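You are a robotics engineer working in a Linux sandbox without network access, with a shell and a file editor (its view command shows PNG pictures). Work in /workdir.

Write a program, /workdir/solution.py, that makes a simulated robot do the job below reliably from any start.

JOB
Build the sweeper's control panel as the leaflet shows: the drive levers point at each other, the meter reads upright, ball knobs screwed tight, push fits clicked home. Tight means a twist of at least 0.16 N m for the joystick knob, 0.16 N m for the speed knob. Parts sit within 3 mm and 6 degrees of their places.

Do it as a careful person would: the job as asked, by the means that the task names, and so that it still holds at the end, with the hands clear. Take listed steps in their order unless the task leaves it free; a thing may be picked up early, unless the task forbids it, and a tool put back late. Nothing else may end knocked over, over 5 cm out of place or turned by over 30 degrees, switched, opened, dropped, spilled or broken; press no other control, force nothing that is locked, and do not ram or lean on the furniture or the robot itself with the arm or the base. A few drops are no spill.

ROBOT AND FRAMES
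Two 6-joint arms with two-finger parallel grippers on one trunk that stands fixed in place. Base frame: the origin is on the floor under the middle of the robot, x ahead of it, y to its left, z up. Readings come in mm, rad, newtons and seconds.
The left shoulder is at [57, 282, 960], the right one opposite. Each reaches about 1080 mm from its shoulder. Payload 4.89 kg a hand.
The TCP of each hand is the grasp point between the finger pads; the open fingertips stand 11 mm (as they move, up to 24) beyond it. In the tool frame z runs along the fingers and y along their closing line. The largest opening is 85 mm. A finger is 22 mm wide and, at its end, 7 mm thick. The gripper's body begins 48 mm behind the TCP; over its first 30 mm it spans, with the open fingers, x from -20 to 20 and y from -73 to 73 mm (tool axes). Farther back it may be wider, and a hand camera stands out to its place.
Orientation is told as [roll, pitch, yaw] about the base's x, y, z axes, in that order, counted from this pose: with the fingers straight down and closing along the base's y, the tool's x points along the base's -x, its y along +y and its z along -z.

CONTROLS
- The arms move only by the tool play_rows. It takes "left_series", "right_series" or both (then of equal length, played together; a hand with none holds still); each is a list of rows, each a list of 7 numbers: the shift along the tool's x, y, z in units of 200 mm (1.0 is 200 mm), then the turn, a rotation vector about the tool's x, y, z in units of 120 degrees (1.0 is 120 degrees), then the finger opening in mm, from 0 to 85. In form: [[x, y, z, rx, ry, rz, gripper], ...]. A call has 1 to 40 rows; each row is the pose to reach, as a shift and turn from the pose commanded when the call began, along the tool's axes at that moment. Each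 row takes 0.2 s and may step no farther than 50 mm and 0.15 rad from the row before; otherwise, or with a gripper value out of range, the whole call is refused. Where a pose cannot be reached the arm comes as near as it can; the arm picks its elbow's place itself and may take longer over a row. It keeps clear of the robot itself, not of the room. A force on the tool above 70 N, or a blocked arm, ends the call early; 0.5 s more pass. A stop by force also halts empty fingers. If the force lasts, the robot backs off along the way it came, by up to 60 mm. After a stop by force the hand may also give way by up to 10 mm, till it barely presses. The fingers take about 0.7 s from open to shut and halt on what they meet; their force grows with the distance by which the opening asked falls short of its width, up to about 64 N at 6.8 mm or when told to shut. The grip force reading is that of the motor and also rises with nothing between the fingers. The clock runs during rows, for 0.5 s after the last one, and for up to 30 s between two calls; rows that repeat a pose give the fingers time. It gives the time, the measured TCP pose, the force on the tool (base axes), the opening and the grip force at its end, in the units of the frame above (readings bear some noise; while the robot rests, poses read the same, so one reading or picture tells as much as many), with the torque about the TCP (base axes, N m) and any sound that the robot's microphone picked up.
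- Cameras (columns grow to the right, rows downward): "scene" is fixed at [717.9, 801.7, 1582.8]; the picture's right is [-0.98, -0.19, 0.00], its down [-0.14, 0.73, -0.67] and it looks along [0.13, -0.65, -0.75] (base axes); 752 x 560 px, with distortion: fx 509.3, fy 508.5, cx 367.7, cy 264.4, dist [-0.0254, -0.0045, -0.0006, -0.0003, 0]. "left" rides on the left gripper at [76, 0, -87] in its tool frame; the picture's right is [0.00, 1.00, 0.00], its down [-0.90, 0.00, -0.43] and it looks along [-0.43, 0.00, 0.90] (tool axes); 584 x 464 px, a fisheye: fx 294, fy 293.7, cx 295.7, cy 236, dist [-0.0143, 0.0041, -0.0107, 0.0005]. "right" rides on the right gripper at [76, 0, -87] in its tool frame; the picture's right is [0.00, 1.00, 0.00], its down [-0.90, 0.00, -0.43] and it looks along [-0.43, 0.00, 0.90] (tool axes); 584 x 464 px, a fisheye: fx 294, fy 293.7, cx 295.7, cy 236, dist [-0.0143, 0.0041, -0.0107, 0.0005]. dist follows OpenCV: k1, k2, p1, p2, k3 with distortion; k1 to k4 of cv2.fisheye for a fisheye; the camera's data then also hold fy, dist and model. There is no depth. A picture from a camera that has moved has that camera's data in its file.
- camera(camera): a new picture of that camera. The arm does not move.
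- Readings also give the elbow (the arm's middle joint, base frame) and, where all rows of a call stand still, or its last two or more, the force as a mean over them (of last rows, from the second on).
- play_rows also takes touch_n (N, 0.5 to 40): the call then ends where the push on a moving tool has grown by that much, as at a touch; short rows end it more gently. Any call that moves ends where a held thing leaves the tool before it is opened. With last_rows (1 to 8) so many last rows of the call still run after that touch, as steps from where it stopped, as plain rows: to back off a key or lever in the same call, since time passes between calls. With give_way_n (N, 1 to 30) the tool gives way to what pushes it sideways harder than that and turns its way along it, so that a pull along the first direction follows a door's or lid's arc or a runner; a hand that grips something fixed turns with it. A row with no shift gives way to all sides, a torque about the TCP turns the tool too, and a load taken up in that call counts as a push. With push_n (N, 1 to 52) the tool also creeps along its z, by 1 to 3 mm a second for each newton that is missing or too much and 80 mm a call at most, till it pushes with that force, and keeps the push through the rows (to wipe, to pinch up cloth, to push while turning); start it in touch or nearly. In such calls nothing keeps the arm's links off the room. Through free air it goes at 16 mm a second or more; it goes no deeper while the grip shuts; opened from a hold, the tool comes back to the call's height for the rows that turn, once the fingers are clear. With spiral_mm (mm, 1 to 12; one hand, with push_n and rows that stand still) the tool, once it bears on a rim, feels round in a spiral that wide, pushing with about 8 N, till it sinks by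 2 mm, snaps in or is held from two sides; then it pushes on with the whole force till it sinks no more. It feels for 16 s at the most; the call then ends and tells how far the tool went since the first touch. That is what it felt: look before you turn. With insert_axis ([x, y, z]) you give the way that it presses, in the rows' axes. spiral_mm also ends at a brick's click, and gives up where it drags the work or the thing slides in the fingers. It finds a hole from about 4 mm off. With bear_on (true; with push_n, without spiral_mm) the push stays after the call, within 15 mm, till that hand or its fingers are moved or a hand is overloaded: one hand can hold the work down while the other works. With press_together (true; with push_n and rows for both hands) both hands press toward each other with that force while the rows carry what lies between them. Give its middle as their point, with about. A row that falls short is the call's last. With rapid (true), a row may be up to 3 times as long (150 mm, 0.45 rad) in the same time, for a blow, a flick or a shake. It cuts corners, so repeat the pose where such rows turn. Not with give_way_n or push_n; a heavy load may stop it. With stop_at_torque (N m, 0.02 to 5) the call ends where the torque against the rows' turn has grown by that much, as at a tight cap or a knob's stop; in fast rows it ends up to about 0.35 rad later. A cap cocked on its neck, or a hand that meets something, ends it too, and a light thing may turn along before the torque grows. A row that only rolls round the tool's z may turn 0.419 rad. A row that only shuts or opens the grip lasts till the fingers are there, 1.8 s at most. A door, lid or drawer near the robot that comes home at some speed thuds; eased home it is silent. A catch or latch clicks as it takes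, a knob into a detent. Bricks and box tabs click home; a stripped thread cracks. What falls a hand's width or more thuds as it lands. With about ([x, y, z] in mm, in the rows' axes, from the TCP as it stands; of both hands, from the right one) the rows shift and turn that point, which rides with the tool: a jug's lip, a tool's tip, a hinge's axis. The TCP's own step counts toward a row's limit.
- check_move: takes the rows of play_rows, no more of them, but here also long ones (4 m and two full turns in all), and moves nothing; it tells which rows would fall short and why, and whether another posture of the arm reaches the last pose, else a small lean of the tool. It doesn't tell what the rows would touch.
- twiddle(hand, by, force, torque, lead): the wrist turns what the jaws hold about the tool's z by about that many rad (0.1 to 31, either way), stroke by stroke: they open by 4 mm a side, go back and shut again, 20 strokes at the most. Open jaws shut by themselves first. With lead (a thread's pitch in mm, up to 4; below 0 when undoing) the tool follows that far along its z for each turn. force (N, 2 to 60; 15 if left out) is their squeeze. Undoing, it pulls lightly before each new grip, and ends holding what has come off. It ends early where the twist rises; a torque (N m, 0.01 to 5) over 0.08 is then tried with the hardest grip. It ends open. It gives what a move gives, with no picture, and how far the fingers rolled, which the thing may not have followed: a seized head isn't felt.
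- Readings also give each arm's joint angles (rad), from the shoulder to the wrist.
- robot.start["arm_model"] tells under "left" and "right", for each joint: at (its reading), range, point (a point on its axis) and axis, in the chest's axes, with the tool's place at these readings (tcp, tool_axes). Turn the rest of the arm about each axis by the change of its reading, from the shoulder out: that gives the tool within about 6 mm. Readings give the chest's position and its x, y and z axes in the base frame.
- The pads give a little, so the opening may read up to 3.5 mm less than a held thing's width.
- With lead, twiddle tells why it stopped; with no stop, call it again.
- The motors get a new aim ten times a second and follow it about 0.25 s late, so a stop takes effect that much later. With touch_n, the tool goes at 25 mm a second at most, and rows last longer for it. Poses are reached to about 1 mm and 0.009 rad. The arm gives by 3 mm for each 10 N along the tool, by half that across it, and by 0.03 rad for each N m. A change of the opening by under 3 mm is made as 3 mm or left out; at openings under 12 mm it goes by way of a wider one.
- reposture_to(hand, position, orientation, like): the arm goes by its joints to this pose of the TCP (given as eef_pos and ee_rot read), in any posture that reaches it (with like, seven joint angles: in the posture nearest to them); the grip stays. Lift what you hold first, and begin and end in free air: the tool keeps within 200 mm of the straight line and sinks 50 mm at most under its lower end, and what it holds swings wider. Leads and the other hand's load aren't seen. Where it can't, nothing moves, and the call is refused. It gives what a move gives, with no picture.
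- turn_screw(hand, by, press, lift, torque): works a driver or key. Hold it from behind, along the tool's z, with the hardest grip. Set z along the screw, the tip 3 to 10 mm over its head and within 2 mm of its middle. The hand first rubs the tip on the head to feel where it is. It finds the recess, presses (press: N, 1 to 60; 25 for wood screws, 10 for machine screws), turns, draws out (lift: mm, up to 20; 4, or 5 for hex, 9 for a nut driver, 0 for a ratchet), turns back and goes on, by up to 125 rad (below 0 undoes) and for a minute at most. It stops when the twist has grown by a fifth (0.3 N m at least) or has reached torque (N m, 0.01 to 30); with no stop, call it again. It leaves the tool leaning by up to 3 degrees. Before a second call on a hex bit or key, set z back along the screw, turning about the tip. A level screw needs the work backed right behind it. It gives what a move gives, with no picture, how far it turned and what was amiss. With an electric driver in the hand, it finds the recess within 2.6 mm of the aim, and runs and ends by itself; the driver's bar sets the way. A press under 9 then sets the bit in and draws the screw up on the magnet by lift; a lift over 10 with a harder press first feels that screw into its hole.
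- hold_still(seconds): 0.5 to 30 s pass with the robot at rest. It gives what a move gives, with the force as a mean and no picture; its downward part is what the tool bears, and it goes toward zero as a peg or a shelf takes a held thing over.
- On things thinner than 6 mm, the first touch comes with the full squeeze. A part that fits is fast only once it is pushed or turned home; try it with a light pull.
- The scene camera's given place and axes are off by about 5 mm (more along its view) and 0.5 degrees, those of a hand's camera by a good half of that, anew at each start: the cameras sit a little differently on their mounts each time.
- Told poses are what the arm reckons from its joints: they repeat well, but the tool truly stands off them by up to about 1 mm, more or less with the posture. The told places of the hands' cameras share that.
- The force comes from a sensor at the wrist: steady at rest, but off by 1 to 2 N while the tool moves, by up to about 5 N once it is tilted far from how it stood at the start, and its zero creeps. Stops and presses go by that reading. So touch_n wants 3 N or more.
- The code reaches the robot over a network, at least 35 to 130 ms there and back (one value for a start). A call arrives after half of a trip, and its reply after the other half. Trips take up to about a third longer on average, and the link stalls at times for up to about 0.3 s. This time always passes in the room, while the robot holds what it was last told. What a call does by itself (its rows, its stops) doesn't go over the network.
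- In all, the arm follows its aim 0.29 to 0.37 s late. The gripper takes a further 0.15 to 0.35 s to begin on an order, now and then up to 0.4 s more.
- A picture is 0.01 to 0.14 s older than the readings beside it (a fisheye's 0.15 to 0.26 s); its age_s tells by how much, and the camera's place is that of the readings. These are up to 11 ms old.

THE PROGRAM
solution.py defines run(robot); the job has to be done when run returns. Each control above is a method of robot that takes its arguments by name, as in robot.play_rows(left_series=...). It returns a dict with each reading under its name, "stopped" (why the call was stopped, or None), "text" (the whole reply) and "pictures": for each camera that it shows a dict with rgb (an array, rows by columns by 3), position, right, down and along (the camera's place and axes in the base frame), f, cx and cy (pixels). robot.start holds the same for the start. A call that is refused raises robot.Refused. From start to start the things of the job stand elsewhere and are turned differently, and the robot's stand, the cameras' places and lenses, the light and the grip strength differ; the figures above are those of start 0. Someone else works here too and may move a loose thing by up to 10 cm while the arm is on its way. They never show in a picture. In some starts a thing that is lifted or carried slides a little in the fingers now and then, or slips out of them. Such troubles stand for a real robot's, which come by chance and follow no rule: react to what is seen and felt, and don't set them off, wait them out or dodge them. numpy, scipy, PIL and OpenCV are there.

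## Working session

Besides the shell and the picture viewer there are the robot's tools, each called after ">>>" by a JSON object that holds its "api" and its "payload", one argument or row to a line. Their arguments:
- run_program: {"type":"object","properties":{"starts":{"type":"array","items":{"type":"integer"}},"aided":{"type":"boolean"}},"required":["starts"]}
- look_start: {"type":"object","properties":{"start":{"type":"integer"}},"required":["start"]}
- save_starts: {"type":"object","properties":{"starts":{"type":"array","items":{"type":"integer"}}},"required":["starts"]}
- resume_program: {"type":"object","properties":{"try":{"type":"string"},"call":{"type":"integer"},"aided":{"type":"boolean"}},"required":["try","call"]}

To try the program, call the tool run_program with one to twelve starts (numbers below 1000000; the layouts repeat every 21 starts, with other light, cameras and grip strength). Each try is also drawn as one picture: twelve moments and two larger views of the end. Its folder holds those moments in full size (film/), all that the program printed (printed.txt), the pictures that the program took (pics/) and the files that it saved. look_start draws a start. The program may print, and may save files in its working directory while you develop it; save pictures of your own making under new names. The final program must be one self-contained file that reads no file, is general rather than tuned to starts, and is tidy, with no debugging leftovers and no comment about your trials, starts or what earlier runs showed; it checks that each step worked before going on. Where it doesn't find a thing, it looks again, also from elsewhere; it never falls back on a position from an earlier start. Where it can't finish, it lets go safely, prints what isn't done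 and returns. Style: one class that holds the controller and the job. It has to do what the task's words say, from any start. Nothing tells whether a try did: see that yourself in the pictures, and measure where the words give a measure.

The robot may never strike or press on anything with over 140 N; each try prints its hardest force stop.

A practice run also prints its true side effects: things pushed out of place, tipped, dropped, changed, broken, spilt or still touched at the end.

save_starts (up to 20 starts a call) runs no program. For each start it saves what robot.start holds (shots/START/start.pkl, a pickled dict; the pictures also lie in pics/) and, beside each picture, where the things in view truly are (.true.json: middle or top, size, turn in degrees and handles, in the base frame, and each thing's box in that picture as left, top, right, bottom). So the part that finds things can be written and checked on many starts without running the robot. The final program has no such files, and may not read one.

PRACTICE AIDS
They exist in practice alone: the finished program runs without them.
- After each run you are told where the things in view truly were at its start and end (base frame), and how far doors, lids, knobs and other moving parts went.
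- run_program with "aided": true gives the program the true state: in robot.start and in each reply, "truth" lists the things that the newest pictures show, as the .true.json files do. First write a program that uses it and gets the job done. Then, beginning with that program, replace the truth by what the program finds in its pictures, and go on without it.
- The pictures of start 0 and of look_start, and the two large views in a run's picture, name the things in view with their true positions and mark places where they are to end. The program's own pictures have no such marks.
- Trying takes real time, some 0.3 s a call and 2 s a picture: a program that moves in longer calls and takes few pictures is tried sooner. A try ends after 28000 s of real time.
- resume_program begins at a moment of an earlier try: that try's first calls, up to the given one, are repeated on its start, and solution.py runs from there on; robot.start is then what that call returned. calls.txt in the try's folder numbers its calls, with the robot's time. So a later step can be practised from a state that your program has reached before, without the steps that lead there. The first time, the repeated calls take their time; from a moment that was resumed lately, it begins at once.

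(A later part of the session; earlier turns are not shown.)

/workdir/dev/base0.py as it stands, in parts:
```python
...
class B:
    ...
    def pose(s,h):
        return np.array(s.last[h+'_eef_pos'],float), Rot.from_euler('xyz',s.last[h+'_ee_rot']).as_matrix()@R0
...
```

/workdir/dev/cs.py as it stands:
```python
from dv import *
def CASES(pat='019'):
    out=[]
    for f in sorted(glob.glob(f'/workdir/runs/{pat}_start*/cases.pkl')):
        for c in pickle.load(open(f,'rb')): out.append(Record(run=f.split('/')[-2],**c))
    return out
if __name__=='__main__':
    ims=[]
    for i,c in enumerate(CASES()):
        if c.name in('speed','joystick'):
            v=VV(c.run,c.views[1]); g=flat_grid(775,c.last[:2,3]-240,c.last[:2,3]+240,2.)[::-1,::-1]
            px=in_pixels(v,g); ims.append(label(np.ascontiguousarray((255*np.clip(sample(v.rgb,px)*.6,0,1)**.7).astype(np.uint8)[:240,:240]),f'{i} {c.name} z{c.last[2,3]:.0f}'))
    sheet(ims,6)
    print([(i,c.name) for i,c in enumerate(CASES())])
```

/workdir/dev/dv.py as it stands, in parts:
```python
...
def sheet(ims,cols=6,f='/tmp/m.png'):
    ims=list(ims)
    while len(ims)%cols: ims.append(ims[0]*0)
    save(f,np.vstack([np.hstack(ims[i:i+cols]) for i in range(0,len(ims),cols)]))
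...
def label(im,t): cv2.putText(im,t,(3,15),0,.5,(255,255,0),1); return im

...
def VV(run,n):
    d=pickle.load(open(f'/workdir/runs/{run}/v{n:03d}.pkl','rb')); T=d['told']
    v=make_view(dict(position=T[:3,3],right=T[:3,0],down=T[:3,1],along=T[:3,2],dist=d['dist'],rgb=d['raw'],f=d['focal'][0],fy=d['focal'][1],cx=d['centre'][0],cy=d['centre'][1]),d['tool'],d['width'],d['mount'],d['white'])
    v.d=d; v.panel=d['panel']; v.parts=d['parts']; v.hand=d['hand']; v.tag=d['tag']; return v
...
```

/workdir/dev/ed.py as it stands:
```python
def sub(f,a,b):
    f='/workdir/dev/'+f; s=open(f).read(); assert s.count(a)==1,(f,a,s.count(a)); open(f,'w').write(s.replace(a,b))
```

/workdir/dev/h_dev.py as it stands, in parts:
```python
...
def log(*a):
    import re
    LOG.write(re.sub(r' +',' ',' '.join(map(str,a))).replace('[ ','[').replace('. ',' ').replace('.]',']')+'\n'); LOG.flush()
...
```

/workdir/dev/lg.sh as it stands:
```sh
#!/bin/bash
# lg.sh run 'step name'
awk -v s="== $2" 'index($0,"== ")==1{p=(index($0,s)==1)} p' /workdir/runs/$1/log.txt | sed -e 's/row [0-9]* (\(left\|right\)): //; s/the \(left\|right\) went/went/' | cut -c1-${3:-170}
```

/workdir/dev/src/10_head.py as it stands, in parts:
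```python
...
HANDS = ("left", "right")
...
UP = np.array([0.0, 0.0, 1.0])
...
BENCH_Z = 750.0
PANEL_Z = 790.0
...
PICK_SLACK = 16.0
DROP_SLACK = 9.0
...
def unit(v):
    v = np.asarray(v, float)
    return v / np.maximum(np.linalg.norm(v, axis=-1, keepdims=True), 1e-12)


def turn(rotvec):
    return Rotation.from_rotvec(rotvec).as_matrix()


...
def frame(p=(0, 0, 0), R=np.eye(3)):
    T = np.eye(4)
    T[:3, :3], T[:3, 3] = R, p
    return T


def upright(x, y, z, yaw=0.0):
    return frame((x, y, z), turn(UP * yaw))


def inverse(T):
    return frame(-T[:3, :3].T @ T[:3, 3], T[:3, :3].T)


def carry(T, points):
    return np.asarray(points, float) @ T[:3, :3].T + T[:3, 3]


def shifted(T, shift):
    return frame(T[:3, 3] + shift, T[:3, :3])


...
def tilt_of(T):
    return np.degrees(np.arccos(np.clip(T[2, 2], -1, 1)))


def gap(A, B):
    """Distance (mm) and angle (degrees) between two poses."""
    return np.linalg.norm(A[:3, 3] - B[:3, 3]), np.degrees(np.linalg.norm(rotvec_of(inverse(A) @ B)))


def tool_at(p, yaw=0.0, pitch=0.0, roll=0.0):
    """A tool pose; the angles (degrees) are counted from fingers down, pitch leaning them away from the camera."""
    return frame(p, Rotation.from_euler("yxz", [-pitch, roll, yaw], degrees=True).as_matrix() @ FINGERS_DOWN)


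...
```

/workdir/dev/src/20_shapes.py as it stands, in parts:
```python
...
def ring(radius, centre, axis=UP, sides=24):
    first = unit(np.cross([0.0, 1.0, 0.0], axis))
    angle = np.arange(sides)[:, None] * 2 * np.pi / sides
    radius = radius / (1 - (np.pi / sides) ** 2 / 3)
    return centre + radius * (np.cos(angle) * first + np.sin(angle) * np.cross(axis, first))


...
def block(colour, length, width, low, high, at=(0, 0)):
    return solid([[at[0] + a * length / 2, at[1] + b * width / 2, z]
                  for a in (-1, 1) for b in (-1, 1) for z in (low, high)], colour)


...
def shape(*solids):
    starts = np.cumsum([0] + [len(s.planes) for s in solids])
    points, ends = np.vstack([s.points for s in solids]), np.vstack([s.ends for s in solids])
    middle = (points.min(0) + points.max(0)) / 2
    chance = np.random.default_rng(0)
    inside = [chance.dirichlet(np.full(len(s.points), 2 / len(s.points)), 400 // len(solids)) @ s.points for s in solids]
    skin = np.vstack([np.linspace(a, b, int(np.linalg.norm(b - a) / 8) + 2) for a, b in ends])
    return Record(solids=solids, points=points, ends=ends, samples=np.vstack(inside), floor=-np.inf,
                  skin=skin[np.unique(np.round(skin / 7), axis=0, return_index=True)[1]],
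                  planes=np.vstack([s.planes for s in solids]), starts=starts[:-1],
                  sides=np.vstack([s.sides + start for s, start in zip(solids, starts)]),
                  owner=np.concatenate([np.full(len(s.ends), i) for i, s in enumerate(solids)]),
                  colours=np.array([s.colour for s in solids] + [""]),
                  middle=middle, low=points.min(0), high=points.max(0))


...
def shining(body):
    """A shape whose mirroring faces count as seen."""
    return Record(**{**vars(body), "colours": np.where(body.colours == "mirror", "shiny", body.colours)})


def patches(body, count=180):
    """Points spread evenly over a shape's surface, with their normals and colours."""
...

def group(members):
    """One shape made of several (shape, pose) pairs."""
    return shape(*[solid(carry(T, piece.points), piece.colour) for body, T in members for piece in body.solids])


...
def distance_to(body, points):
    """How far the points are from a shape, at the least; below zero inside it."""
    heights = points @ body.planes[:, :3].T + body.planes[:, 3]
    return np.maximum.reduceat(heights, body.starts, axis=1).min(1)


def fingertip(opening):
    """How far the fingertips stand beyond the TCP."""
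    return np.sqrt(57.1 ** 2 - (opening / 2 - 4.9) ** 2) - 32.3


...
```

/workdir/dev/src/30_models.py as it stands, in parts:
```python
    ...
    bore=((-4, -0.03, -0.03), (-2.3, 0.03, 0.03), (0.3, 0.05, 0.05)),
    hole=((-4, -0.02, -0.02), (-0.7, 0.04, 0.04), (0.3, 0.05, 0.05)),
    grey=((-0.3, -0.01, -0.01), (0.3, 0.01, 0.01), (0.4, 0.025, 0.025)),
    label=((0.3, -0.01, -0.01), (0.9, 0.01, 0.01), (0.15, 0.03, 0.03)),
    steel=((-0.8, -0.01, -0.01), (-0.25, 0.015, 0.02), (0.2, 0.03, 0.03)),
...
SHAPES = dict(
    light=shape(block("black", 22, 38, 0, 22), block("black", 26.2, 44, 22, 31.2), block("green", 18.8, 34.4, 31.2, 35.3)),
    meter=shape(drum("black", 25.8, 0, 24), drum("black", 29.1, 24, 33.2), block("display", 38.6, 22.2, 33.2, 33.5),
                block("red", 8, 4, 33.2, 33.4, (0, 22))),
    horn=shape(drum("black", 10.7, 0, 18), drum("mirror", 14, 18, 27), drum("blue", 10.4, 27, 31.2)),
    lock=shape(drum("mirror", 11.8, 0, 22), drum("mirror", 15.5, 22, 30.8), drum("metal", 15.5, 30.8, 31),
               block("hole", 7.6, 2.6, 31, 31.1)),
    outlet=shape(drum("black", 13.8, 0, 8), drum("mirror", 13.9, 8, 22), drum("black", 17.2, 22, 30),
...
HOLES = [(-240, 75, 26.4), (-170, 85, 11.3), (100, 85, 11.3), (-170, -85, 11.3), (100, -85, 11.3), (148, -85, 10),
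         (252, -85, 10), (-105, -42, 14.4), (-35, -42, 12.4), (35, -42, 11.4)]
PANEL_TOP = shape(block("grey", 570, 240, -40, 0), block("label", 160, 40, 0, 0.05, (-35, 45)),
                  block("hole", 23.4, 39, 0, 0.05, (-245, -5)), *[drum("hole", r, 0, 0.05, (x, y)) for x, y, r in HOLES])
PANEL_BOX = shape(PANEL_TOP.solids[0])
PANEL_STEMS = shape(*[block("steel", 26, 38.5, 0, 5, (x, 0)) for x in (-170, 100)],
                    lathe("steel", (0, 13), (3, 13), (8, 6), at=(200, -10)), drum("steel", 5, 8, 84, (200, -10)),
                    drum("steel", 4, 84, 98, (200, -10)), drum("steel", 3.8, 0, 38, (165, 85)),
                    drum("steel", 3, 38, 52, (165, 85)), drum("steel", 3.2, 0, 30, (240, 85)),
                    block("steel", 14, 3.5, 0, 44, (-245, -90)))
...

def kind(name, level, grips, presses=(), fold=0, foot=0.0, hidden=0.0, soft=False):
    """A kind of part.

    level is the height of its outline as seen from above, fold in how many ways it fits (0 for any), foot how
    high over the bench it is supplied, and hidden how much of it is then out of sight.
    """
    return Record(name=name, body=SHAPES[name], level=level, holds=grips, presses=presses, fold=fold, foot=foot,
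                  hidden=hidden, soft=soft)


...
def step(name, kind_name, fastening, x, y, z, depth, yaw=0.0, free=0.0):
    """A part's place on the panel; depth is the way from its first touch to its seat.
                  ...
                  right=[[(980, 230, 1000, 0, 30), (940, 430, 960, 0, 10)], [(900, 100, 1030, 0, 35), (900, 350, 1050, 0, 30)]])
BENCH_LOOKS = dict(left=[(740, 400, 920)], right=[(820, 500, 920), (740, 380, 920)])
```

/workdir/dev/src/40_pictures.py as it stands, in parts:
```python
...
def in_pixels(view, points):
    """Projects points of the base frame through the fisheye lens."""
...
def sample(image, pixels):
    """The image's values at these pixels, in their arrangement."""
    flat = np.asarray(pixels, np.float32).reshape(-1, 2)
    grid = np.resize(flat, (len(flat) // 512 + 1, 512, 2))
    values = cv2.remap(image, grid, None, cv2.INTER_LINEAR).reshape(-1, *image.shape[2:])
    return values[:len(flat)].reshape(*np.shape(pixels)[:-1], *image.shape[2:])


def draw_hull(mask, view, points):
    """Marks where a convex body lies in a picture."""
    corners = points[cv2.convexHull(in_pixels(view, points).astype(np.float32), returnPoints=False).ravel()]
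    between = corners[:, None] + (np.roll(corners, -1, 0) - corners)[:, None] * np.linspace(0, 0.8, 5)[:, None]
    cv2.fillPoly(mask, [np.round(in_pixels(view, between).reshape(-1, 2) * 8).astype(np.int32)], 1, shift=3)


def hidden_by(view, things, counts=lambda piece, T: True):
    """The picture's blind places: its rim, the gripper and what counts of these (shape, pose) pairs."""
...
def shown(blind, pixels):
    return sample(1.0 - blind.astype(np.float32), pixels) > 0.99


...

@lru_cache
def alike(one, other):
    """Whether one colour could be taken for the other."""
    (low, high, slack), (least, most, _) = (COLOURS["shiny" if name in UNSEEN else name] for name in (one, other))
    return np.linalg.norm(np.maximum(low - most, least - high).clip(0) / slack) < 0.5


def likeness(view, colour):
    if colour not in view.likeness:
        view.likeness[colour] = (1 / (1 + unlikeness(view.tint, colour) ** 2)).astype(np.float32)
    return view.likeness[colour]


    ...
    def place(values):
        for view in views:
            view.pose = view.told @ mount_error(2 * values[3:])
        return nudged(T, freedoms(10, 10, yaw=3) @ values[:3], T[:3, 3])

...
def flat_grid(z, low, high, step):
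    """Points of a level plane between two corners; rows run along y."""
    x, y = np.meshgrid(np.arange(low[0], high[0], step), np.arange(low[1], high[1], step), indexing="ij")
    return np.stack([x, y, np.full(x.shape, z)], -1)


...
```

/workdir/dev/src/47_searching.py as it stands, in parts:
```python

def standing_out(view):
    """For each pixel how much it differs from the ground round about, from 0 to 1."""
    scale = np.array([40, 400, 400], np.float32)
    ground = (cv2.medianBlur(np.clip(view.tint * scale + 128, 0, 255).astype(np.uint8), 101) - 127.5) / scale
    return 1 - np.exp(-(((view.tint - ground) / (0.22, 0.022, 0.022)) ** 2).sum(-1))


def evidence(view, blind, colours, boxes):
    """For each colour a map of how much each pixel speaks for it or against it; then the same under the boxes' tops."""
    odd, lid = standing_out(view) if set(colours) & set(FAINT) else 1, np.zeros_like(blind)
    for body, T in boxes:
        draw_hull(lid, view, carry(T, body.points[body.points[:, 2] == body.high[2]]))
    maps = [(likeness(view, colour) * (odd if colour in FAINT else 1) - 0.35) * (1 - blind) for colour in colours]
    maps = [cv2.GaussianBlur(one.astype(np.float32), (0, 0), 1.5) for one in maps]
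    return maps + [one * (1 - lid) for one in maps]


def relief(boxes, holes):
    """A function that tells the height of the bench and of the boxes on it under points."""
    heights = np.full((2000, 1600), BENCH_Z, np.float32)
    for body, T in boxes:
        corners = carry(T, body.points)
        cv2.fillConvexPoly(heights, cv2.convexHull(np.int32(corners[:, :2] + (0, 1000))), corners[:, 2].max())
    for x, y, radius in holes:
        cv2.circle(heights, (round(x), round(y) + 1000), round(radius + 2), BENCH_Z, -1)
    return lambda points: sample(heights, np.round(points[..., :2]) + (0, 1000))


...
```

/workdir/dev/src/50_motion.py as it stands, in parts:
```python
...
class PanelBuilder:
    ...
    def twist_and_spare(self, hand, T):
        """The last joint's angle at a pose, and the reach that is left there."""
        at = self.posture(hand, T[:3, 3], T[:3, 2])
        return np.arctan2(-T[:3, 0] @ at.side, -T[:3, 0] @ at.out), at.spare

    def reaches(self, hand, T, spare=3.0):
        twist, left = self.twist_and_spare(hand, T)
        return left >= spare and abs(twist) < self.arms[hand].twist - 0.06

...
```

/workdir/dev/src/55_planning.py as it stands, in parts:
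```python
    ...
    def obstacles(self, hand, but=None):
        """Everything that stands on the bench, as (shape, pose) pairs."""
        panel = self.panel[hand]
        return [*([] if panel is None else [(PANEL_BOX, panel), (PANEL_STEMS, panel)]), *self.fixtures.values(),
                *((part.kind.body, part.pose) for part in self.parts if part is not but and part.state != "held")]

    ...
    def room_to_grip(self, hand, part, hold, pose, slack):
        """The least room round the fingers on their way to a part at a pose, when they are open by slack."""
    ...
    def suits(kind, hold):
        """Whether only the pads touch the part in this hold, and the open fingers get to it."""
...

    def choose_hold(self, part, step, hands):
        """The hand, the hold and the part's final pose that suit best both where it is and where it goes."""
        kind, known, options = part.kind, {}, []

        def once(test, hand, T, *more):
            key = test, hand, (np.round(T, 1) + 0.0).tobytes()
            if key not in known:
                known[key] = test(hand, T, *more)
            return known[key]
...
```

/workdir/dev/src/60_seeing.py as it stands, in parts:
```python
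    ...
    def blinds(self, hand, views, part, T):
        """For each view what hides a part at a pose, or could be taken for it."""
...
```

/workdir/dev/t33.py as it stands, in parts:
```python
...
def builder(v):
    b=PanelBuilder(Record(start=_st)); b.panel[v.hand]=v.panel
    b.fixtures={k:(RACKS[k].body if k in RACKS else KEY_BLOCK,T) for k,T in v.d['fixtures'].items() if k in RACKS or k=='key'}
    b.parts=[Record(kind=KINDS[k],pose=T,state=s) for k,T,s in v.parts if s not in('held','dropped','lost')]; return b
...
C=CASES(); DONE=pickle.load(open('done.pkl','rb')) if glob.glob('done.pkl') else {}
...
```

View /tmp/m.png

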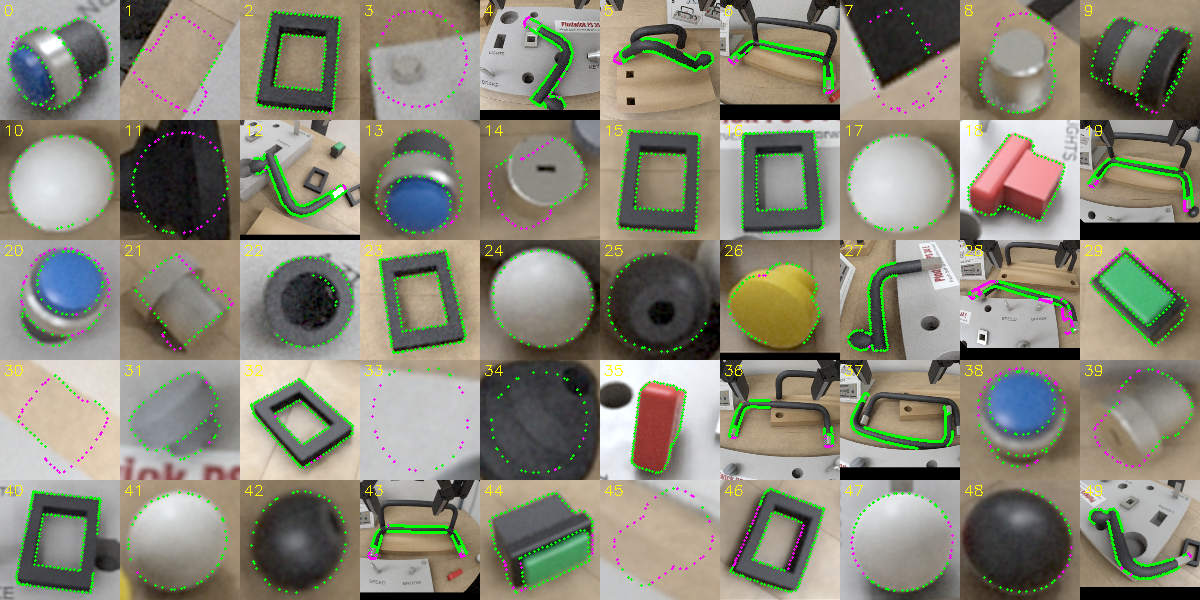

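```bash
cd /workdir/dev; python - <<'E'
from ed import sub
sub('src/47_searching.py','''def standing_out(view):
    """For each pixel how much it differs from the ground round about, from 0 to 1."""
    scale = np.array([40, 400, 400], np.float32)
    ground = (cv2.medianBlur(np.clip(view.tint * scale + 128, 0, 255).astype(np.uint8), 101) - 127.5) / scale
    return 1 - np.exp(-(((view.tint - ground) / (0.22, 0.022, 0.022)) ** 2).sum(-1))
''','''def standing_out(view, blind, boxes):
    """For each pixel how much it differs from the face of the box, or the bench, on which it lies; from 0 to 1."""
    faces, odd = np.zeros(blind.shape, np.uint8), np.zeros(blind.shape, np.float32)
    for number, (body, T) in enumerate(boxes):
        for side, corners in enumerate((body.points, body.points[body.points[:, 2] == body.high[2]])):
            draw_hull(faces, view, carry(T, corners), 1 + 2 * number + side)
    for face in np.unique(faces):
        inside = cv2.erode((faces == face).astype(np.uint8), np.ones((5, 5), np.uint8)) > blind
        if inside.sum() > 100:
            off = view.tint - np.median(view.tint[inside], axis=0)
            for slack in (0.6, 0.3):
                weight = (inside * np.exp(-((off / (slack, 0.03, 0.03)) ** 2).sum(-1))).astype(np.float32)[..., None]
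                off = view.tint - cv2.blur(view.tint * weight, (71, 71)) / (cv2.blur(weight, (71, 71))[..., None] + 1e-6)
            odd[inside] = 1 - np.exp(-((off[inside] / (0.22, 0.02, 0.02)) ** 2).sum(-1))
    return odd
''')
sub('src/47_searching.py','standing_out(view) if','standing_out(view, blind, boxes) if')
sub('src/40_pictures.py','def draw_hull(mask, view, points):','def draw_hull(mask, view, points, value=1):')
sub('src/40_pictures.py','.astype(np.int32)], 1, shift=3)','.astype(np.int32)], value, shift=3)')
E
cat > t35.py <<'E'
from t33 import *
ims=[]
for i in map(int,sys.argv[1:]):
    c=C[i]; v=VV(c.run,(c.more or c.views)[1]); b=builder(v); P=v.panel; body=shining(SHAPES[c.name])
    boxes=[(PANEL_BOX,P),*[b.fixtures[k] for k in HANDS]]; things=[(PANEL_STEMS,P),(PANEL_TOP,P),*[(q.kind.body,q.pose) for q in b.parts]]
    bl=hidden_by(v,things,lambda p,T:p.colour!='grey' and (p.colour not in('hole','label') or any(alike(q,p.colour) for q in body.colours[:-1])))
    e=evidence(v,bl,[body.colours[0]],boxes)[0]
    ims+=[label(cv2.resize(np.ascontiguousarray((255*np.clip(v.rgb*.6,0,1)**.6).astype(np.uint8)),(292,232)),str(i)),cv2.resize(np.dstack([np.uint8(np.clip((e+.35)*255,0,255))]*3),(292,232))]
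sheet(ims,4)
E
export OMP_NUM_THREADS=1 OPENBLAS_NUM_THREADS=1; python t33.py 1 8 14 21 30 39 45 3 33 47 31; python t35.py 1 14 33 11 34 28
```

```text
1 lock e139 z762 t81 k1 s0.13 r0.24 m0.06/0.06 | 8 lock e8 z774 t169 k5 s0.55 r0.30 m0.30/0.30 | 14 lock e8 z770 t131 k1 s0.30 r0.31 m0.16/0.16 | 21 lock e5 z766 t120 k3 s0.36 r0.34 m0.21/0.20 | 30 lock e127 z765 t115 k2 s0.11 r0.27 m0.05/0.05 | 39 lock e200 z766 t82 k4 s0.13 r0.29 m0.07/0.05 | 45 lock e6 z800 t49 k1 s0.36 r0.21 m0.17/0.16 | 3 speed e-1 z803 t27 k0 s0.21 r0.28 m0.11/0.10 | 33 speed e-1 z803 t98 k0 s0.72 r0.15 m0.28/0.27 | 47 speed e-1 z763 t85 k0 s0.39 r0.25 m0.15/0.14 | 31 cover e4 z801 t40 k2 s0.55 r0.46 m0.37/0.33
```

View /tmp/m.png

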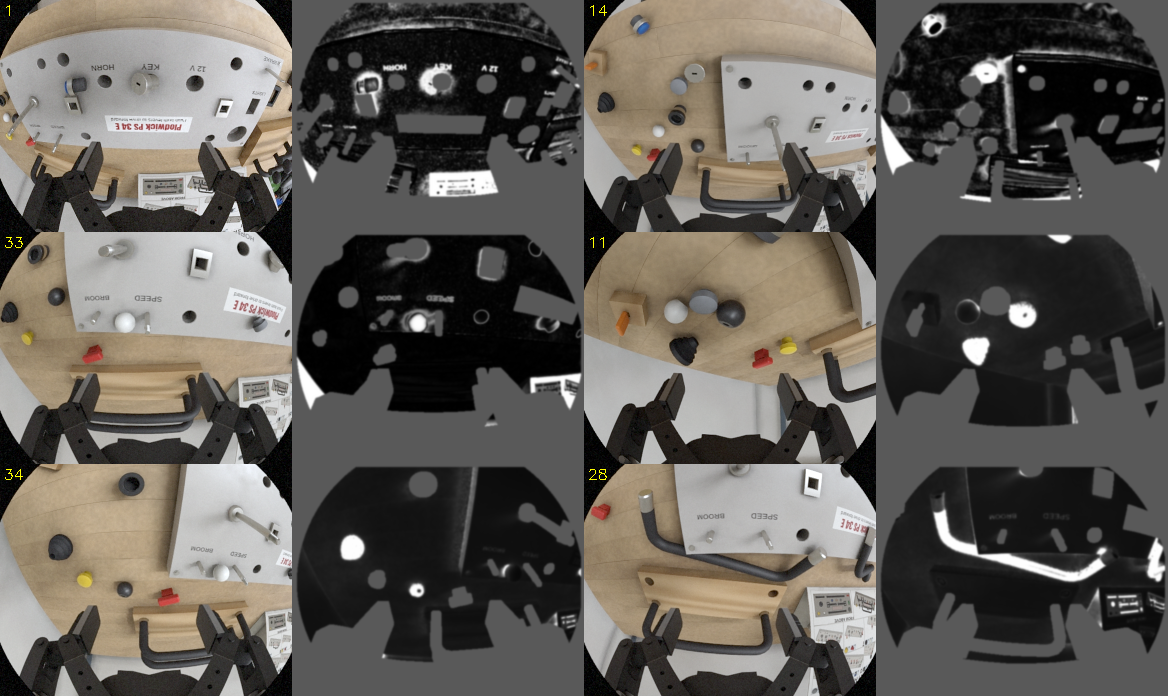

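```bash
cd /workdir/dev; python - <<'E'
import re,glob,collections,numpy as np
D=collections.defaultdict(list)
for f in sorted(glob.glob('/workdir/runs/017_start*/log.txt')):
    st=None
    for l in open(f):
        if l.startswith('=='): st=re.sub(r'(left|right|back|front) ','',' '.join(l.split()[1:-2]))
        m=re.match(r' (inhand|after|measure) v\d+ d=\[(.*?)\] n(\d+) s ([\d.]+)',l)
        if m: d=np.array(m[2].split(),float); D[st,m[1]].append((float(m[4]),int(m[3]),np.hypot(d[0],d[1]),d[2],np.abs(d[3:]).max()))
for st in dict.fromkeys(k[0] for k in D):
    s=st[:12].ljust(12)
    for w in('measure','inhand','after'):
        a=np.array(D[st,w]); q=np.sort(a[:,0]); s+=f' |{w[0]} s{q[0]:.2f},{q[1]:.2f},{np.median(q):.2f} n{int(a[:,1].min())}'+(f' xy{np.sort(a[:,2])[-2]:.1f} z{np.sort(a[:,3])[1]:.1f}..{np.sort(a[:,3])[-2]:.1f} r{np.sort(a[:,4])[-2]:.1f}' if w!='measure' else '')
    print(s)
E
./lg.sh 017_start55 'right drive' 150 | head -12; ./lg.sh 017_start50 'speed' 220 | grep twid
```

```text
light switch |m s0.72,0.78,0.81 n130 |i s0.64,0.66,0.73 n134 xy1.0 z0.0..0.4 r0.7 |a s0.71,0.73,0.79 n137 xy0.4 z1.2..2.0 r0.6
meter        |m s0.75,0.76,0.76 n178 |i s0.74,0.75,0.80 n208 xy0.9 z-0.3..0.0 r1.1 |a s0.83,0.86,0.88 n161 xy0.4 z0.2..0.4 r1.4
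horn button  |m s0.42,0.63,0.72 n42 |i s0.43,0.48,0.76 n66 xy2.6 z-0.3..0.1 r0.5 |a s0.85,0.88,0.91 n42 xy0.5 z-0.6..0.1 r0.1
key switch   |m s0.61,0.62,0.70 n72 |i s0.45,0.45,0.52 n57 xy0.5 z0.1..0.4 r1.1 |a s0.43,0.48,0.52 n73 xy0.6 z0.9..1.7 r0.4
power outlet |m s0.62,0.67,0.71 n109 |i s0.75,0.75,0.78 n121 xy0.6 z0.2..0.6 r0.6 |a s0.77,0.78,0.79 n84 xy0.4 z1.3..2.6 r0.3
ignition key |m s0.85,0.86,0.89 n45 |i s0.50,0.53,0.80 n7 xy0.5 z0.1..0.2 r0.1 |a s0.88,0.91,0.94 n45 xy0.3 z-0.2..0.9 r0.4
outlet cover |m s0.83,0.84,0.85 n62 |i s0.52,0.55,0.66 n42 xy0.7 z-0.1..0.2 r0.1 |a s0.22,0.54,0.73 n19 xy0.2 z-0.3..0.4 r0.0
joystick boo |m s0.75,0.83,0.86 n90 |i s0.24,0.24,0.29 n83 xy0.8 z-0.2..-0.1 r0.1 |a s0.91,0.92,0.93 n48 xy0.7 z1.0..1.7 r0.1
seal         |m s0.00,0.01,0.89 n129 |i s0.79,0.80,0.90 n146 xy1.2 z-0.5..1.2 r0.6 |a s0.78,0.78,0.91 n108 xy1.1 z0.7..1.3 r0.6
speed knob   |m s0.95,0.97,0.98 n56 |i s0.46,0.50,0.60 n39 xy0.7 z-0.2..0.3 r0.0 |a s0.89,0.91,0.92 n56 xy0.6 z0.5..1.1 r0.0
joystick kno |m s0.72,0.83,0.90 n63 |i s0.80,0.84,0.90 n50 xy1.3 z0.6..1.4 r0.0 |a s0.95,0.96,0.97 n48 xy0.9 z0.3..1.0 r0.0
brake handle |m s0.59,0.60,0.65 n63 |i s0.64,0.67,0.80 n37 xy1.0 z-0.2..0.4 r0.9 |a s0.60,0.61,0.69 n75 xy1.0 z-0.8..-0.4 r0.4
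broom knob   |m s0.88,0.91,0.93 n62 |i s0.83,0.87,0.90 n47 xy0.5 z-0.4..-0.1 r0.3 |a s0.90,0.91,0.94 n72 xy0.5 z0.3..0.7 r0.1
drive lever  |m s0.44,0.85,0.91 n107 |i s0.34,0.64,0.83 n46 xy10.1 z-1.7..0.7 r4.2 |a s0.06,0.83,0.91 n77 xy1.0 z-1.8..0.5 r1.1
hand rest    |m s0.82,0.82,0.85 n170 |i s0.83,0.85,0.85 n149 xy0.9 z0.2..0.4 r1.0 |a s0.82,0.84,0.84 n183 xy0.5 z0.0..0.4 r0.4
grab bar     |m s0.83,0.86,0.91 n210 |i s0.68,0.69,0.83 n161 xy4.7 z-2.0..0.2 r2.2 |a s0.81,0.81,0.86 n164 xy1.6 z-2.0..0.0 r0.7
== right drive lever 311 938
 measure v62 d=[0.2 0.2 0 0.3 -0 0.1] n216 s 0.92 a 0.99 
 inhand v63 d=[-10.1 -0.8 -11.1 0.2 4.3 0.3] n210 s 0.64 w 21.1 tilt 0 SLID[0.44, 0.35, 0.64, 0.56]
 [323 972s] play touch=5 [0.4 0.8 42.8 0.1 0 -0.2] F [-0.7 0 -2.2] w 21.1 g 48.7 touch
 [324 974s] play touch=9 [0.8 1.1 40.1 0.1 0.2 -0.2] F [-1 0.3 0.3] w 21.1 g 48.4 touch
 [325 975s] play touch=9 [1 1.1 40.1 -0 0 -0.2] F [-0.7 0.3 0.4] w 21.1 g 48.4 touch
 [326 983s] play push_=10 spira=4 [1.3 -1.1 23.1 0.7 -0.4 -0.5] F [-0.2 -1.1 -0.6] w 21.1 g 48.4 went: [3.8, -0.4, -17.2] | sank
 [327 984s] play touch=9 [1.4 -1.3 23.1 0.5 -0.5 -0.4] F [-0.6 -0.4 0.6] w 21.1 g 48.7 touch
 [328 991s] play push_=10 spira=6 [0.8 -1.4 15.2 1.2 -1.3 -0.4] F [-0.7 -0.4 -0.1] w 21.1 g 48.8 went: [1.1, -2.4, -7.9] | sank
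 [329 992s] play touch=9 [0.5 -1.2 11.7 1 -1.5 -0.4] F [-1.2 -1 -4.6] w 21.1 g 48.6 touch
 [330 994s] play touch=9 [0.1 -1.3 11.9 1 -1.2 -0.4] F [-0.7 0.1 -2 ] w 21.1 g 49.0 touch
 inhand v64 d=[-11.3 -0.3 -1.7 0.1 4.2 0.7] n216 s 0.66 w 21.1 tilt 5[0.66, 0.76, 0.77, 0.71]
 [248 557s] twid by=31 force=25 torqu=0.26 lead=1.25 [0.4 3.6 -0.1 3.5 9.4 -140.6] F [0.5 0.5 0.2] w 43.7 g 0.1 fingers rolled: 18.151 | strokes: 7
 [249 625s] twid by=31 force=25 torqu=0.26 lead=1.25 [-0.1 3.1 -5.2 3.8 9.3 -140.9] F [0.6 -0.2 -0.2] w 42.6 g 0.1 fingers rolled: 15.708 | strokes: 6
 [250 662s] twid by=31 force=25 torqu=0.26 lead=1.25 [0.3 0.8 -6.2 0.7 0.1 -1.4] F [0.6 0.5 0.2] w 42.6 g 0.2 fingers rolled: 3.508 | strokes: 4 | stopped: the twist at the wrist rose to the torque asked for
```

```bash
cd /workdir/dev; cp -r src src_ctx6a
python - <<'E'
from ed import sub
import re
f='/workdir/dev/src/40_pictures.py'; s=open(f).read(); a=s.index('@lru_cache\ndef alike'); b=s.index('def likeness(view'); open(f,'w').write(s[:a]+s[b:])
f='/workdir/dev/src/47_searching.py'; s=open(f).read(); a=s.index('def relief(')
open(f,'w').write(s[:a]+'''def relief(boxes, holes=()):
    """A function that tells the height of the bench and of the boxes on it under points."""
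    heights = np.full((2000, 1600), BENCH_Z, np.float32)
    for body, T in boxes:
        corners = carry(T, body.points)
        cv2.fillConvexPoly(heights, cv2.convexHull(np.int32(corners[:, :2] + (0, 1000))), corners[:, 2].max())
    for x, y, radius in holes:
        cv2.circle(heights, (round(x), round(y) + 1000), round(radius + 2), BENCH_Z, -1)
    return lambda points: sample(heights, np.round(points[..., :2]) + (0, 1000))


def rater(views, blinds, body, boxes, ground):
    """Functions that rate points, and poses of a shape, by the colours that the pictures show there."""
    skin, (height, width) = patches(body), blinds[0].shape
    colours, layer = np.unique(skin.colours, return_inverse=True)
    maps = [evidence(view, blind, colours, boxes) for view, blind in zip(views, blinds)]
    stacks = [np.vstack(some) for some in maps]

    def rate_points(points):
        return sum(sample(np.max(some[:len(colours)], axis=0), in_pixels(view, points)) for view, some in zip(views, maps))

    def rate_poses(R, p, every=1):
        points, total = skin.points[::every] @ R.transpose(0, 2, 1) + p[:, None], 0
        first_row = (layer[::every] + len(colours) * (points[..., 2] < PANEL_Z - 9)) * height
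        for view, stack in zip(views, stacks):
            facing = unit(((view.pose[:3, 3] - p)[:, None] @ R)[:, 0] - body.middle) @ skin.normals[::every].T
            pixels = in_pixels(view, points).clip(0, (width - 1, height - 1))
            pixels[..., 1] += first_row
            total = total + (sample(stack, pixels) * facing.clip(0)).mean(1)
        over = points[..., 2] - ground(points)
        return total - (over.min(1) - 3).clip(0) / (5 * body.size) - (-over - 2).clip(0, 10).mean(1) / 12

    return rate_points, rate_poses


def search(body, rate_points, rate_poses, ground, low, high):
    """The likeliest poses of a shape that lies in any way between two corners, as a list for each likely spot.

    Random poses are bettered by random changes, each on its own, and the worst are given up as this goes on.
    """
    chance = np.random.default_rng(0)

    def anywhere(number):
        return body.samples[chance.integers(len(body.samples), size=number), :, None]

    def best(score, count):
        """The best poses, but not too many from one spot."""
        order = np.argsort(-score)[:1500]
        middles = R[order] @ body.middle + p[order]
        crowd = np.tril(np.linalg.norm(middles[:, None] - middles, axis=2) < 0.7 * body.size).sum(1)
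        return order[np.argsort(0.008 * crowd - score[order])[:count]]

    level, rises = flat_grid(0, low, high, 4.0).reshape(-1, 3), np.arange(4, min(body.size, 110), 6)
    grid = np.vstack([level + UP * (ground(level)[:, None] + rise) for rise in rises])
    weight = np.exp(rate_points(grid) / 0.25 - rises.repeat(len(level)) / 40)
    R = Rotation.from_quat(chance.normal(size=(10000, 4))).as_matrix()
    p = grid[chance.choice(len(grid), len(R), p=weight / weight.sum())] - (R @ anywhere(len(R)))[..., 0]
    keep, tries = best(rate_poses(R, p, 3), 150), 24
    for stride, left in zip(np.geomspace(1, 0.12, 26), np.geomspace(150, 50, 26).astype(int)):
        R, p, number = R[keep].repeat(tries, 0), p[keep].repeat(tries, 0), len(keep) * tries
        reach = stride * chance.lognormal(0, 0.8, (number, 1)) * (np.arange(number) % tries > 0)[:, None]
        spin = chance.normal(size=(number, 3)) * (chance.random((number, 3)) < 0.5) * reach * 0.45
        shift = chance.normal(size=(number, 3)) * (chance.random((number, 3)) < 0.4) * reach * 7
        turned, pivot = R @ turn(spin), anywhere(number)
        R, p = turned, p + (R @ (pivot + shift[..., None]) - turned @ pivot)[..., 0]
        score = rate_poses(R, p, 1 + (stride > 0.4)).reshape(-1, tries)
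        winners = score.argmax(1) + tries * np.arange(len(score))
        R, p = R[winners], p[winners]
        keep = best(score.max(1), left)
    spots = []
    for T in map(frame, p[keep], R[keep]):
        for poses in spots:
            if np.linalg.norm(carry(T, body.middle) - carry(poses[0], body.middle)) < 0.7 * body.size:
                poses += [T] * (len(poses) < 4 and all(unlike(body, T, other) for other in poses))
                break
        else:
            spots.append([T])
    return spots[:3]


def unlike(body, A, B):
    """Whether two poses of a shape differ in more than a turn that leaves it as it looks."""
    return (distance_to(body, carry(inverse(A) @ B, body.skin)).max() > 3.5
            or (A[:3, 2] @ B[:3, 2] < 0.5 and len(set(body.colours)) > 2))


def resting_near(point, lie, rate_poses, ground):
    """The likeliest pose of a shape that rests in this way near a point."""
    poses = np.array([upright(*(point[:2] + shift), ground(point[None])[0], yaw) @ lie
                      for shift in product(range(-6, 7, 3), repeat=2) for yaw in np.radians(np.arange(0, 360, 10))])
    return poses[rate_poses(poses[:, :3, :3], poses[:, :3, 3]).argmax()]


def turned_to_hole(views, kind, middle):
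    """A ball knob's pose by the dark spot of its hole; where none shows, the knob rests on it."""
    height, radius = kind.level, kind.body.high[0]
    poses = [lying(down, kind.level * UP) for down in unit(np.random.default_rng(0).normal(size=(1500, 3)))]
    poses = [shifted(T, middle - carry(T, height * UP)) for T in poses]
    contrast, weight = np.zeros(len(poses)), np.full(len(poses), 0.3)
    for view in views:
        pixels = [in_pixels(view, [carry(T, ring(r, np.zeros(3), sides=10)) for T in poses]) for r in (1.5, radius / 2.6)]
        bore, rim = (sample(view.tint[..., 0], some) for some in pixels)
        facing = -np.array([T[:3, 2] for T in poses]) @ unit(view.pose[:3, 3] - middle)
        share = (facing - 0.25).clip(0) * shown(view.blind, pixels[1]).all(1)
        contrast, weight = contrast + share * (np.percentile(rim, 25, axis=1) - bore.mean(1)), weight + share
    found = poses[(contrast / weight).argmax()]
    return (found if (contrast / weight).max() > 0.15 else upright(*(middle - height * UP))), (contrast / weight).max()

''')
sub('src/20_shapes.py','middle=middle, low=points.min(0), high=points.max(0))','middle=middle, low=points.min(0), high=points.max(0), size=np.ptp(points, axis=0).max())')
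sub('src/20_shapes.py','''def group(members):''','''def lying(down, middle, height=0.0):
    """The pose that turns a direction of a shape downward, with its middle at this height over the origin."""
    R = Rotation.align_vectors([-UP], [down])[0].as_matrix()
    return frame(height * UP - R @ middle, R)


def lies(body):
    """The different ways in which a shape rests on level ground."""
    faces, centre, found = ConvexHull(body.points).equations, body.samples.mean(0), {}
    for down, offset in zip(faces[:, :3], faces[:, 3]):
        if (faces[:, :3] @ (centre - (down @ centre + offset + 1) * down) + faces[:, 3]).max() < 0:
            height = -(down @ body.middle + offset)
            key = round(height / 4), round(3 * down[2]), round(down[1] * body.middle[0] / 60)
            found.setdefault(key, lying(down, body.middle, height))
    return list(found.values())


def group(members):''')
sub('src/30_models.py','''    hole=((-4, -0.02, -0.02), (-0.7, 0.04, 0.04), (0.3, 0.05, 0.05)),
''','''    hole=((-4, -0.02, -0.02), (-0.7, 0.04, 0.04), (0.3, 0.05, 0.05)),
    slot=((-4, -0.02, -0.02), (-0.7, 0.04, 0.04), (0.3, 0.05, 0.05)),
''')
sub('src/30_models.py','block("hole", 7.6, 2.6, 31, 31.1)','block("slot", 7.6, 2.6, 31, 31.1)')
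E
python - <<'E'
from dv import *
for k,b in SHAPES.items(): print(k,[(round(tilt_of(T)),round(carry(T,b.middle)[2])) for T in lies(b)])
E
```

```text
light [(82, 21), (85, 13), (0, 18), (90, 22), (132, 19), (180, 18)]
meter [(178, 17), (82, 28), (0, 17)]
horn [(80, 13), (0, 16), (90, 14), (131, 18), (180, 16)]
lock [(180, 16), (80, 14), (0, 16)]
outlet [(81, 16), (0, 15), (179, 15)]
key [(90, 12), (65, 12), (90, 4), (0, 21), (180, 21)]
cover [(90, 15), (180, 10), (59, 13), (0, 10)]
boot [(120, 18), (0, 19), (126, 18), (180, 19)]
seal [(0, 5), (90, 29), (90, 21), (180, 5)]
speed [(97, 15), (109, 14), (73, 15), (133, 14), (121, 14), (156, 14), (50, 15), (0, 14)]
joystick [(94, 17), (118, 16), (69, 17), (131, 16), (56, 17), (156, 16), (31, 17)]
brake [(89, 8), (0, 17), (66, 18), (180, 17)]
broom [(68, 14), (0, 12), (90, 16), (180, 12)]
lever [(42, 26), (90, 13), (156, 58), (91, 13)]
rest [(89, 10), (90, 10), (0, 55)]
bar [(89, 11), (0, 65)]
```

```bash
cd /workdir/dev; python - <<'E'
from ed import sub
sub('src/20_shapes.py','''    """The different ways in which a shape rests on level ground."""''','''    """The different ways in which a shape rests on level ground, the lowest first."""''')
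sub('src/20_shapes.py','''    for down, offset in zip(faces[:, :3], faces[:, 3]):
        if (faces[:, :3] @ (centre - (down @ centre + offset + 1) * down) + faces[:, 3]).max() < 0:
''','''    for *down, offset in sorted(faces, key=lambda face: -face @ (*centre, 1)):
        down = np.array(down)
        if (faces[:, :3] @ (centre - (down @ centre + offset + 0.4) * down) + faces[:, 3]).max() < 0:
''')
# kinds: pinches
sub('src/30_models.py','''def kind(name, level, grips, presses=(), fold=0, foot=0.0, hidden=0.0, soft=False):''','''def flats(z, length, width):
    """Where a block can be pinched, as point, width, and a direction along (True) or across which the fingers close."""
    return [((0, 0, z), length, (1, 0, 0), True), ((0, 0, z), width, (0, 1, 0), True)]


def rounds(*levels):
    """The same for pairs of height and diameter of a round part."""
    return [((0, 0, z), width, (0, 0, 1), False) for z, width in levels]


PINCHES = dict(
    light=flats(26.6, 26.2, 44) + flats(11, 22, 38), meter=rounds((28.6, 58), (12, 51.6)),
    horn=rounds((22.5, 28), (9, 21.4)), lock=rounds((26.5, 31), (11, 23.6)), outlet=rounds((26, 34), (11, 27.6)),
    key=flats(31, 23.7, 7.6), cover=rounds((14, 30), (4.5, 19)), boot=rounds((4, 54), (16, 45), (25, 35)),
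    seal=flats(5, 41.8, 57.6), speed=[((0, 0, 12.5), 29, (0, 0, 0), False)],
    joystick=[((0, 0, 15.2), 34, (0, 0, 0), False)], brake=flats(27, 45, 16) + flats(10, 25, 16),
    broom=rounds((19, 31), (7, 20)),
    lever=rounds((84, 20), (68, 20)) + [((x, 0, 122.2), 20, (1, 0, 0), False) for x in (45, 65)],
    rest=[((0, 0, 99.7), 18, (1, 0, 0), False)] + [((x, 0, 58), 18, (0, 0, 1), False) for x in (-52, 52)],
    bar=[((x, 0, 118.7), 20, (1, 0, 0), False) for x in (0, -30, 30, -60, 60)])


def kind(name, level, grips, presses=(), fold=0, foot=0.0, hidden=0.0, soft=False):''')
sub('src/30_models.py','''    return Record(name=name, body=SHAPES[name], level=level, holds=grips, presses=presses, fold=fold, foot=foot,
                  hidden=hidden, soft=soft)''','''    return Record(name=name, body=SHAPES[name], level=level, holds=grips, pinches=PINCHES[name], presses=presses,
                  fold=fold, foot=foot, hidden=hidden, soft=soft, large=SHAPES[name].size > 100,
                  ball=name in ("speed", "joystick"))''')
sub('src/30_models.py','''BENCH_LOOKS = dict(''','''SEARCH_SPOTS = [(x, y, 775) for x in (710, 940) for y in (-520, -260, 0, 260, 520)] + [(1130, -420, 775), (1050, 620, 775)]
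FREE_SPOTS = [(x, y, BENCH_Z) for x in (680, 740, 800, 860) for y in range(-520, 521, 40)]
BENCH_LOOKS = dict(''')

f='/workdir/dev/src/55_planning.py'; s=open(f).read(); a=s.index('    def choose_hold(')
open(f,'w').write(s[:a]+'''    def pinches(self, part):
        """Ways to pinch a part however it lies, with the fingertips clear of the ground."""
        kind, found, ground = part.kind, {}, relief(self.boxes(HANDS[0]))
        rolls = (0, -25, 25, -50, 50) if kind.large else (0,)
        for (point, width, axis, along), yaw, roll in product(kind.pinches, range(0, 360, 15), rolls):
            middle, axis, level = carry(part.pose, point), part.pose[:3, :3] @ axis, tool_at(UP, yaw, 0, roll)[:3, 1]
            closing = axis * (axis @ level) if along else level - axis * (axis @ level)
            if np.linalg.norm(closing) < 0.8:
                continue
            y = unit(closing)
            key = point, width, (np.round(y * 8) + 0.0).tobytes()
            if key in found:
                continue
            found[key], down = [], unit(y * y[2] - UP)
            for pitch, share in product(np.radians(np.arange(-60, 61, 10)), (1, 0.6)):
                z = turn(pitch * y) @ down
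                R, tip, wide = np.column_stack([np.cross(y, z), y, z]), fingertip(width), (width + PICK_SLACK) / 2 + 7.5
                corners = np.array(list(product((-11, 11), (-wide, -width / 2, width / 2, wide), (0,)))) @ R.T + middle
                free = (corners[:, 2] - ground(corners)).min() + 11 * abs(R[2, 0]) - 1.5
                aside = min(11, share * free / (2 * abs(R[2, 0]) + 1e-6))
                beyond = min(share * (16 if kind.large else 10), (share * free - aside * abs(R[2, 0])) / -R[2, 2])
                if beyond > 1.3 and aside > 2.5:
                    T = frame(middle + R @ (np.sign(R[2, 0]) * (11 - aside), 0, beyond - tip), R)
                    cost = 25 * (1 + R[2, 2]) + 250 / (beyond * aside + 5) + np.hypot(*np.subtract(point, kind.body.middle)[:2]) / 8
                    found[key].append(Record(pose=inverse(part.pose) @ T, width=width, point=point, cost=cost))
        return [hold for some in found.values() for hold in some]

    def goals(self, hand, step):
        """The places in which a step's part is as the leaflet shows it."""
        return [place(T, step.depth, step.free, step.rest, True) for T in spun(self.panel[hand] @ step.place, step.kind.fold)]

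    def free_spots(self, part):
        """A few spots of the bench with room for a part, and for a hand round it."""
        spots, middle = np.array(FREE_SPOTS), carry(part.pose, part.kind.body.middle)
        room = np.min([distance_to(body, carry(inverse(T), spots + 15 * UP)) for body, T in self.obstacles(HANDS[0], part)], axis=0)
        merit = np.minimum(room, 70 + part.kind.body.size / 2) - np.linalg.norm(spots - middle, axis=1) / 40
        chosen = []
        for spot in spots[np.argsort(-merit)]:
            if len(chosen) < 3 and all(np.linalg.norm(spot - other) > 130 for other in chosen):
                chosen.append(spot)
        return chosen

    def slots(self, part):
        """The places in which a part stands in the rack or the block that it came in."""
        return [place(T, part.kind.hidden) for other in self.parts if other.kind is part.kind and other.slot is not None
                for T in spun(other.slot, 4 if part.kind.name == "lever" else 2)]

    def stands(self, part):
        """Places in which a part stands upright on the bench."""
        return [place(T) for spot in self.free_spots(part) for T in spun(frame(spot), 24)]

    def lays(self, part):
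        """Places in which a part lies on its side; a ball knob stays so only in a hole of the panel."""
        body = part.kind.body
        if part.kind.ball:
            nests = [carry(self.panel[HANDS[0]], (x, y, np.sqrt(body.high[0] ** 2 - r ** 2))) for x, y, r in HOLES[3:7]]
            return [place(shifted(T, nest)) for nest, tilt in product(nests, np.radians([60, 90])) for T in
                    (upright(0, 0, 0, yaw) @ frame(R=turn(UP * 0 + (0, tilt, 0))) @ frame(-UP * part.kind.level) @ upright(0, 0, 0, spin)
                     for yaw, spin in product(np.radians(np.arange(0, 360, 45)), np.radians(np.arange(0, 360, 15))))]
        return []

    def choose_hold(self, part, grips, places, hands):
        """The hand, the hold and the place that suit a part best, both where it is and where it goes."""
        kind, known, options, rise = part.kind, {}, [], self.way_out(part)
        ground = relief(self.boxes(hands[0]))

        def once(test, hand, T, *more):
            key = test, hand, (np.round(T, 1) + 0.0).tobytes()
            if key not in known:
                known[key] = test(hand, T, *more)
            return known[key]

        def twist_if_reached(hand, T, rise):
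            if T[2, 2] < 0.2 and all(self.reaches(hand, shifted(T, UP * z)) for z in (0, rise)):
                return np.degrees(self.twist_and_spare(hand, T)[0])

        def room(hand, T, hold, slack):
            corners = carry(T, list(product((-11, 11), (-hold.width / 2, hold.width / 2), (fingertip(hold.width),))))
            if (corners[:, 2] - ground(corners)).min() < 0.7:
                return 0.0
            return self.room_to_grip(hand, part, hold, T @ inverse(hold.pose), slack)

        for hand in hands:
            some = places(hand)
            for hold in grips:
                T = part.pose @ hold.pose
                there = once(twist_if_reached, hand, T, rise - 5)
                shunned = sum(distance < 8 and angle < 14 for distance, angle in (gap(T, other) for other in part.shunned))
                for goal in some if there is not None else ():
                    here = once(twist_if_reached, hand, goal.pose @ hold.pose, goal.depth + 12)
                    if here is not None:
                        flipped = kind.fold == 2 and goal.final and goal.pose[:3, 0] @ part.pose[:3, 0] < 0
                        cost = hold.cost + (abs(there) + abs(here) + abs(there - here)) / 30 + 10 * flipped + 40 * shunned
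                        options.append((cost + 15 * hands.index(hand), hand, hold, goal))
        options.sort(key=lambda option: option[0])
        best = np.inf, None
        for cost, hand, hold, goal in options:
            if cost >= best[0]:
                break
            least = once(room, hand, part.pose @ hold.pose, hold, PICK_SLACK)
            if least > 2 and self.suits(kind, hold):
                least = min(least, 2 * once(room, hand, shifted(goal.pose, UP * goal.free) @ hold.pose, hold, DROP_SLACK))
                cost += 4 * max(7 - least, 0)
                if least > 2 and cost < best[0]:
                    best = cost, Record(hand=hand, hold=hold, goal=goal, cost=cost, room=least)
        return best[1]
''')
E
```

```text
(no output)
```

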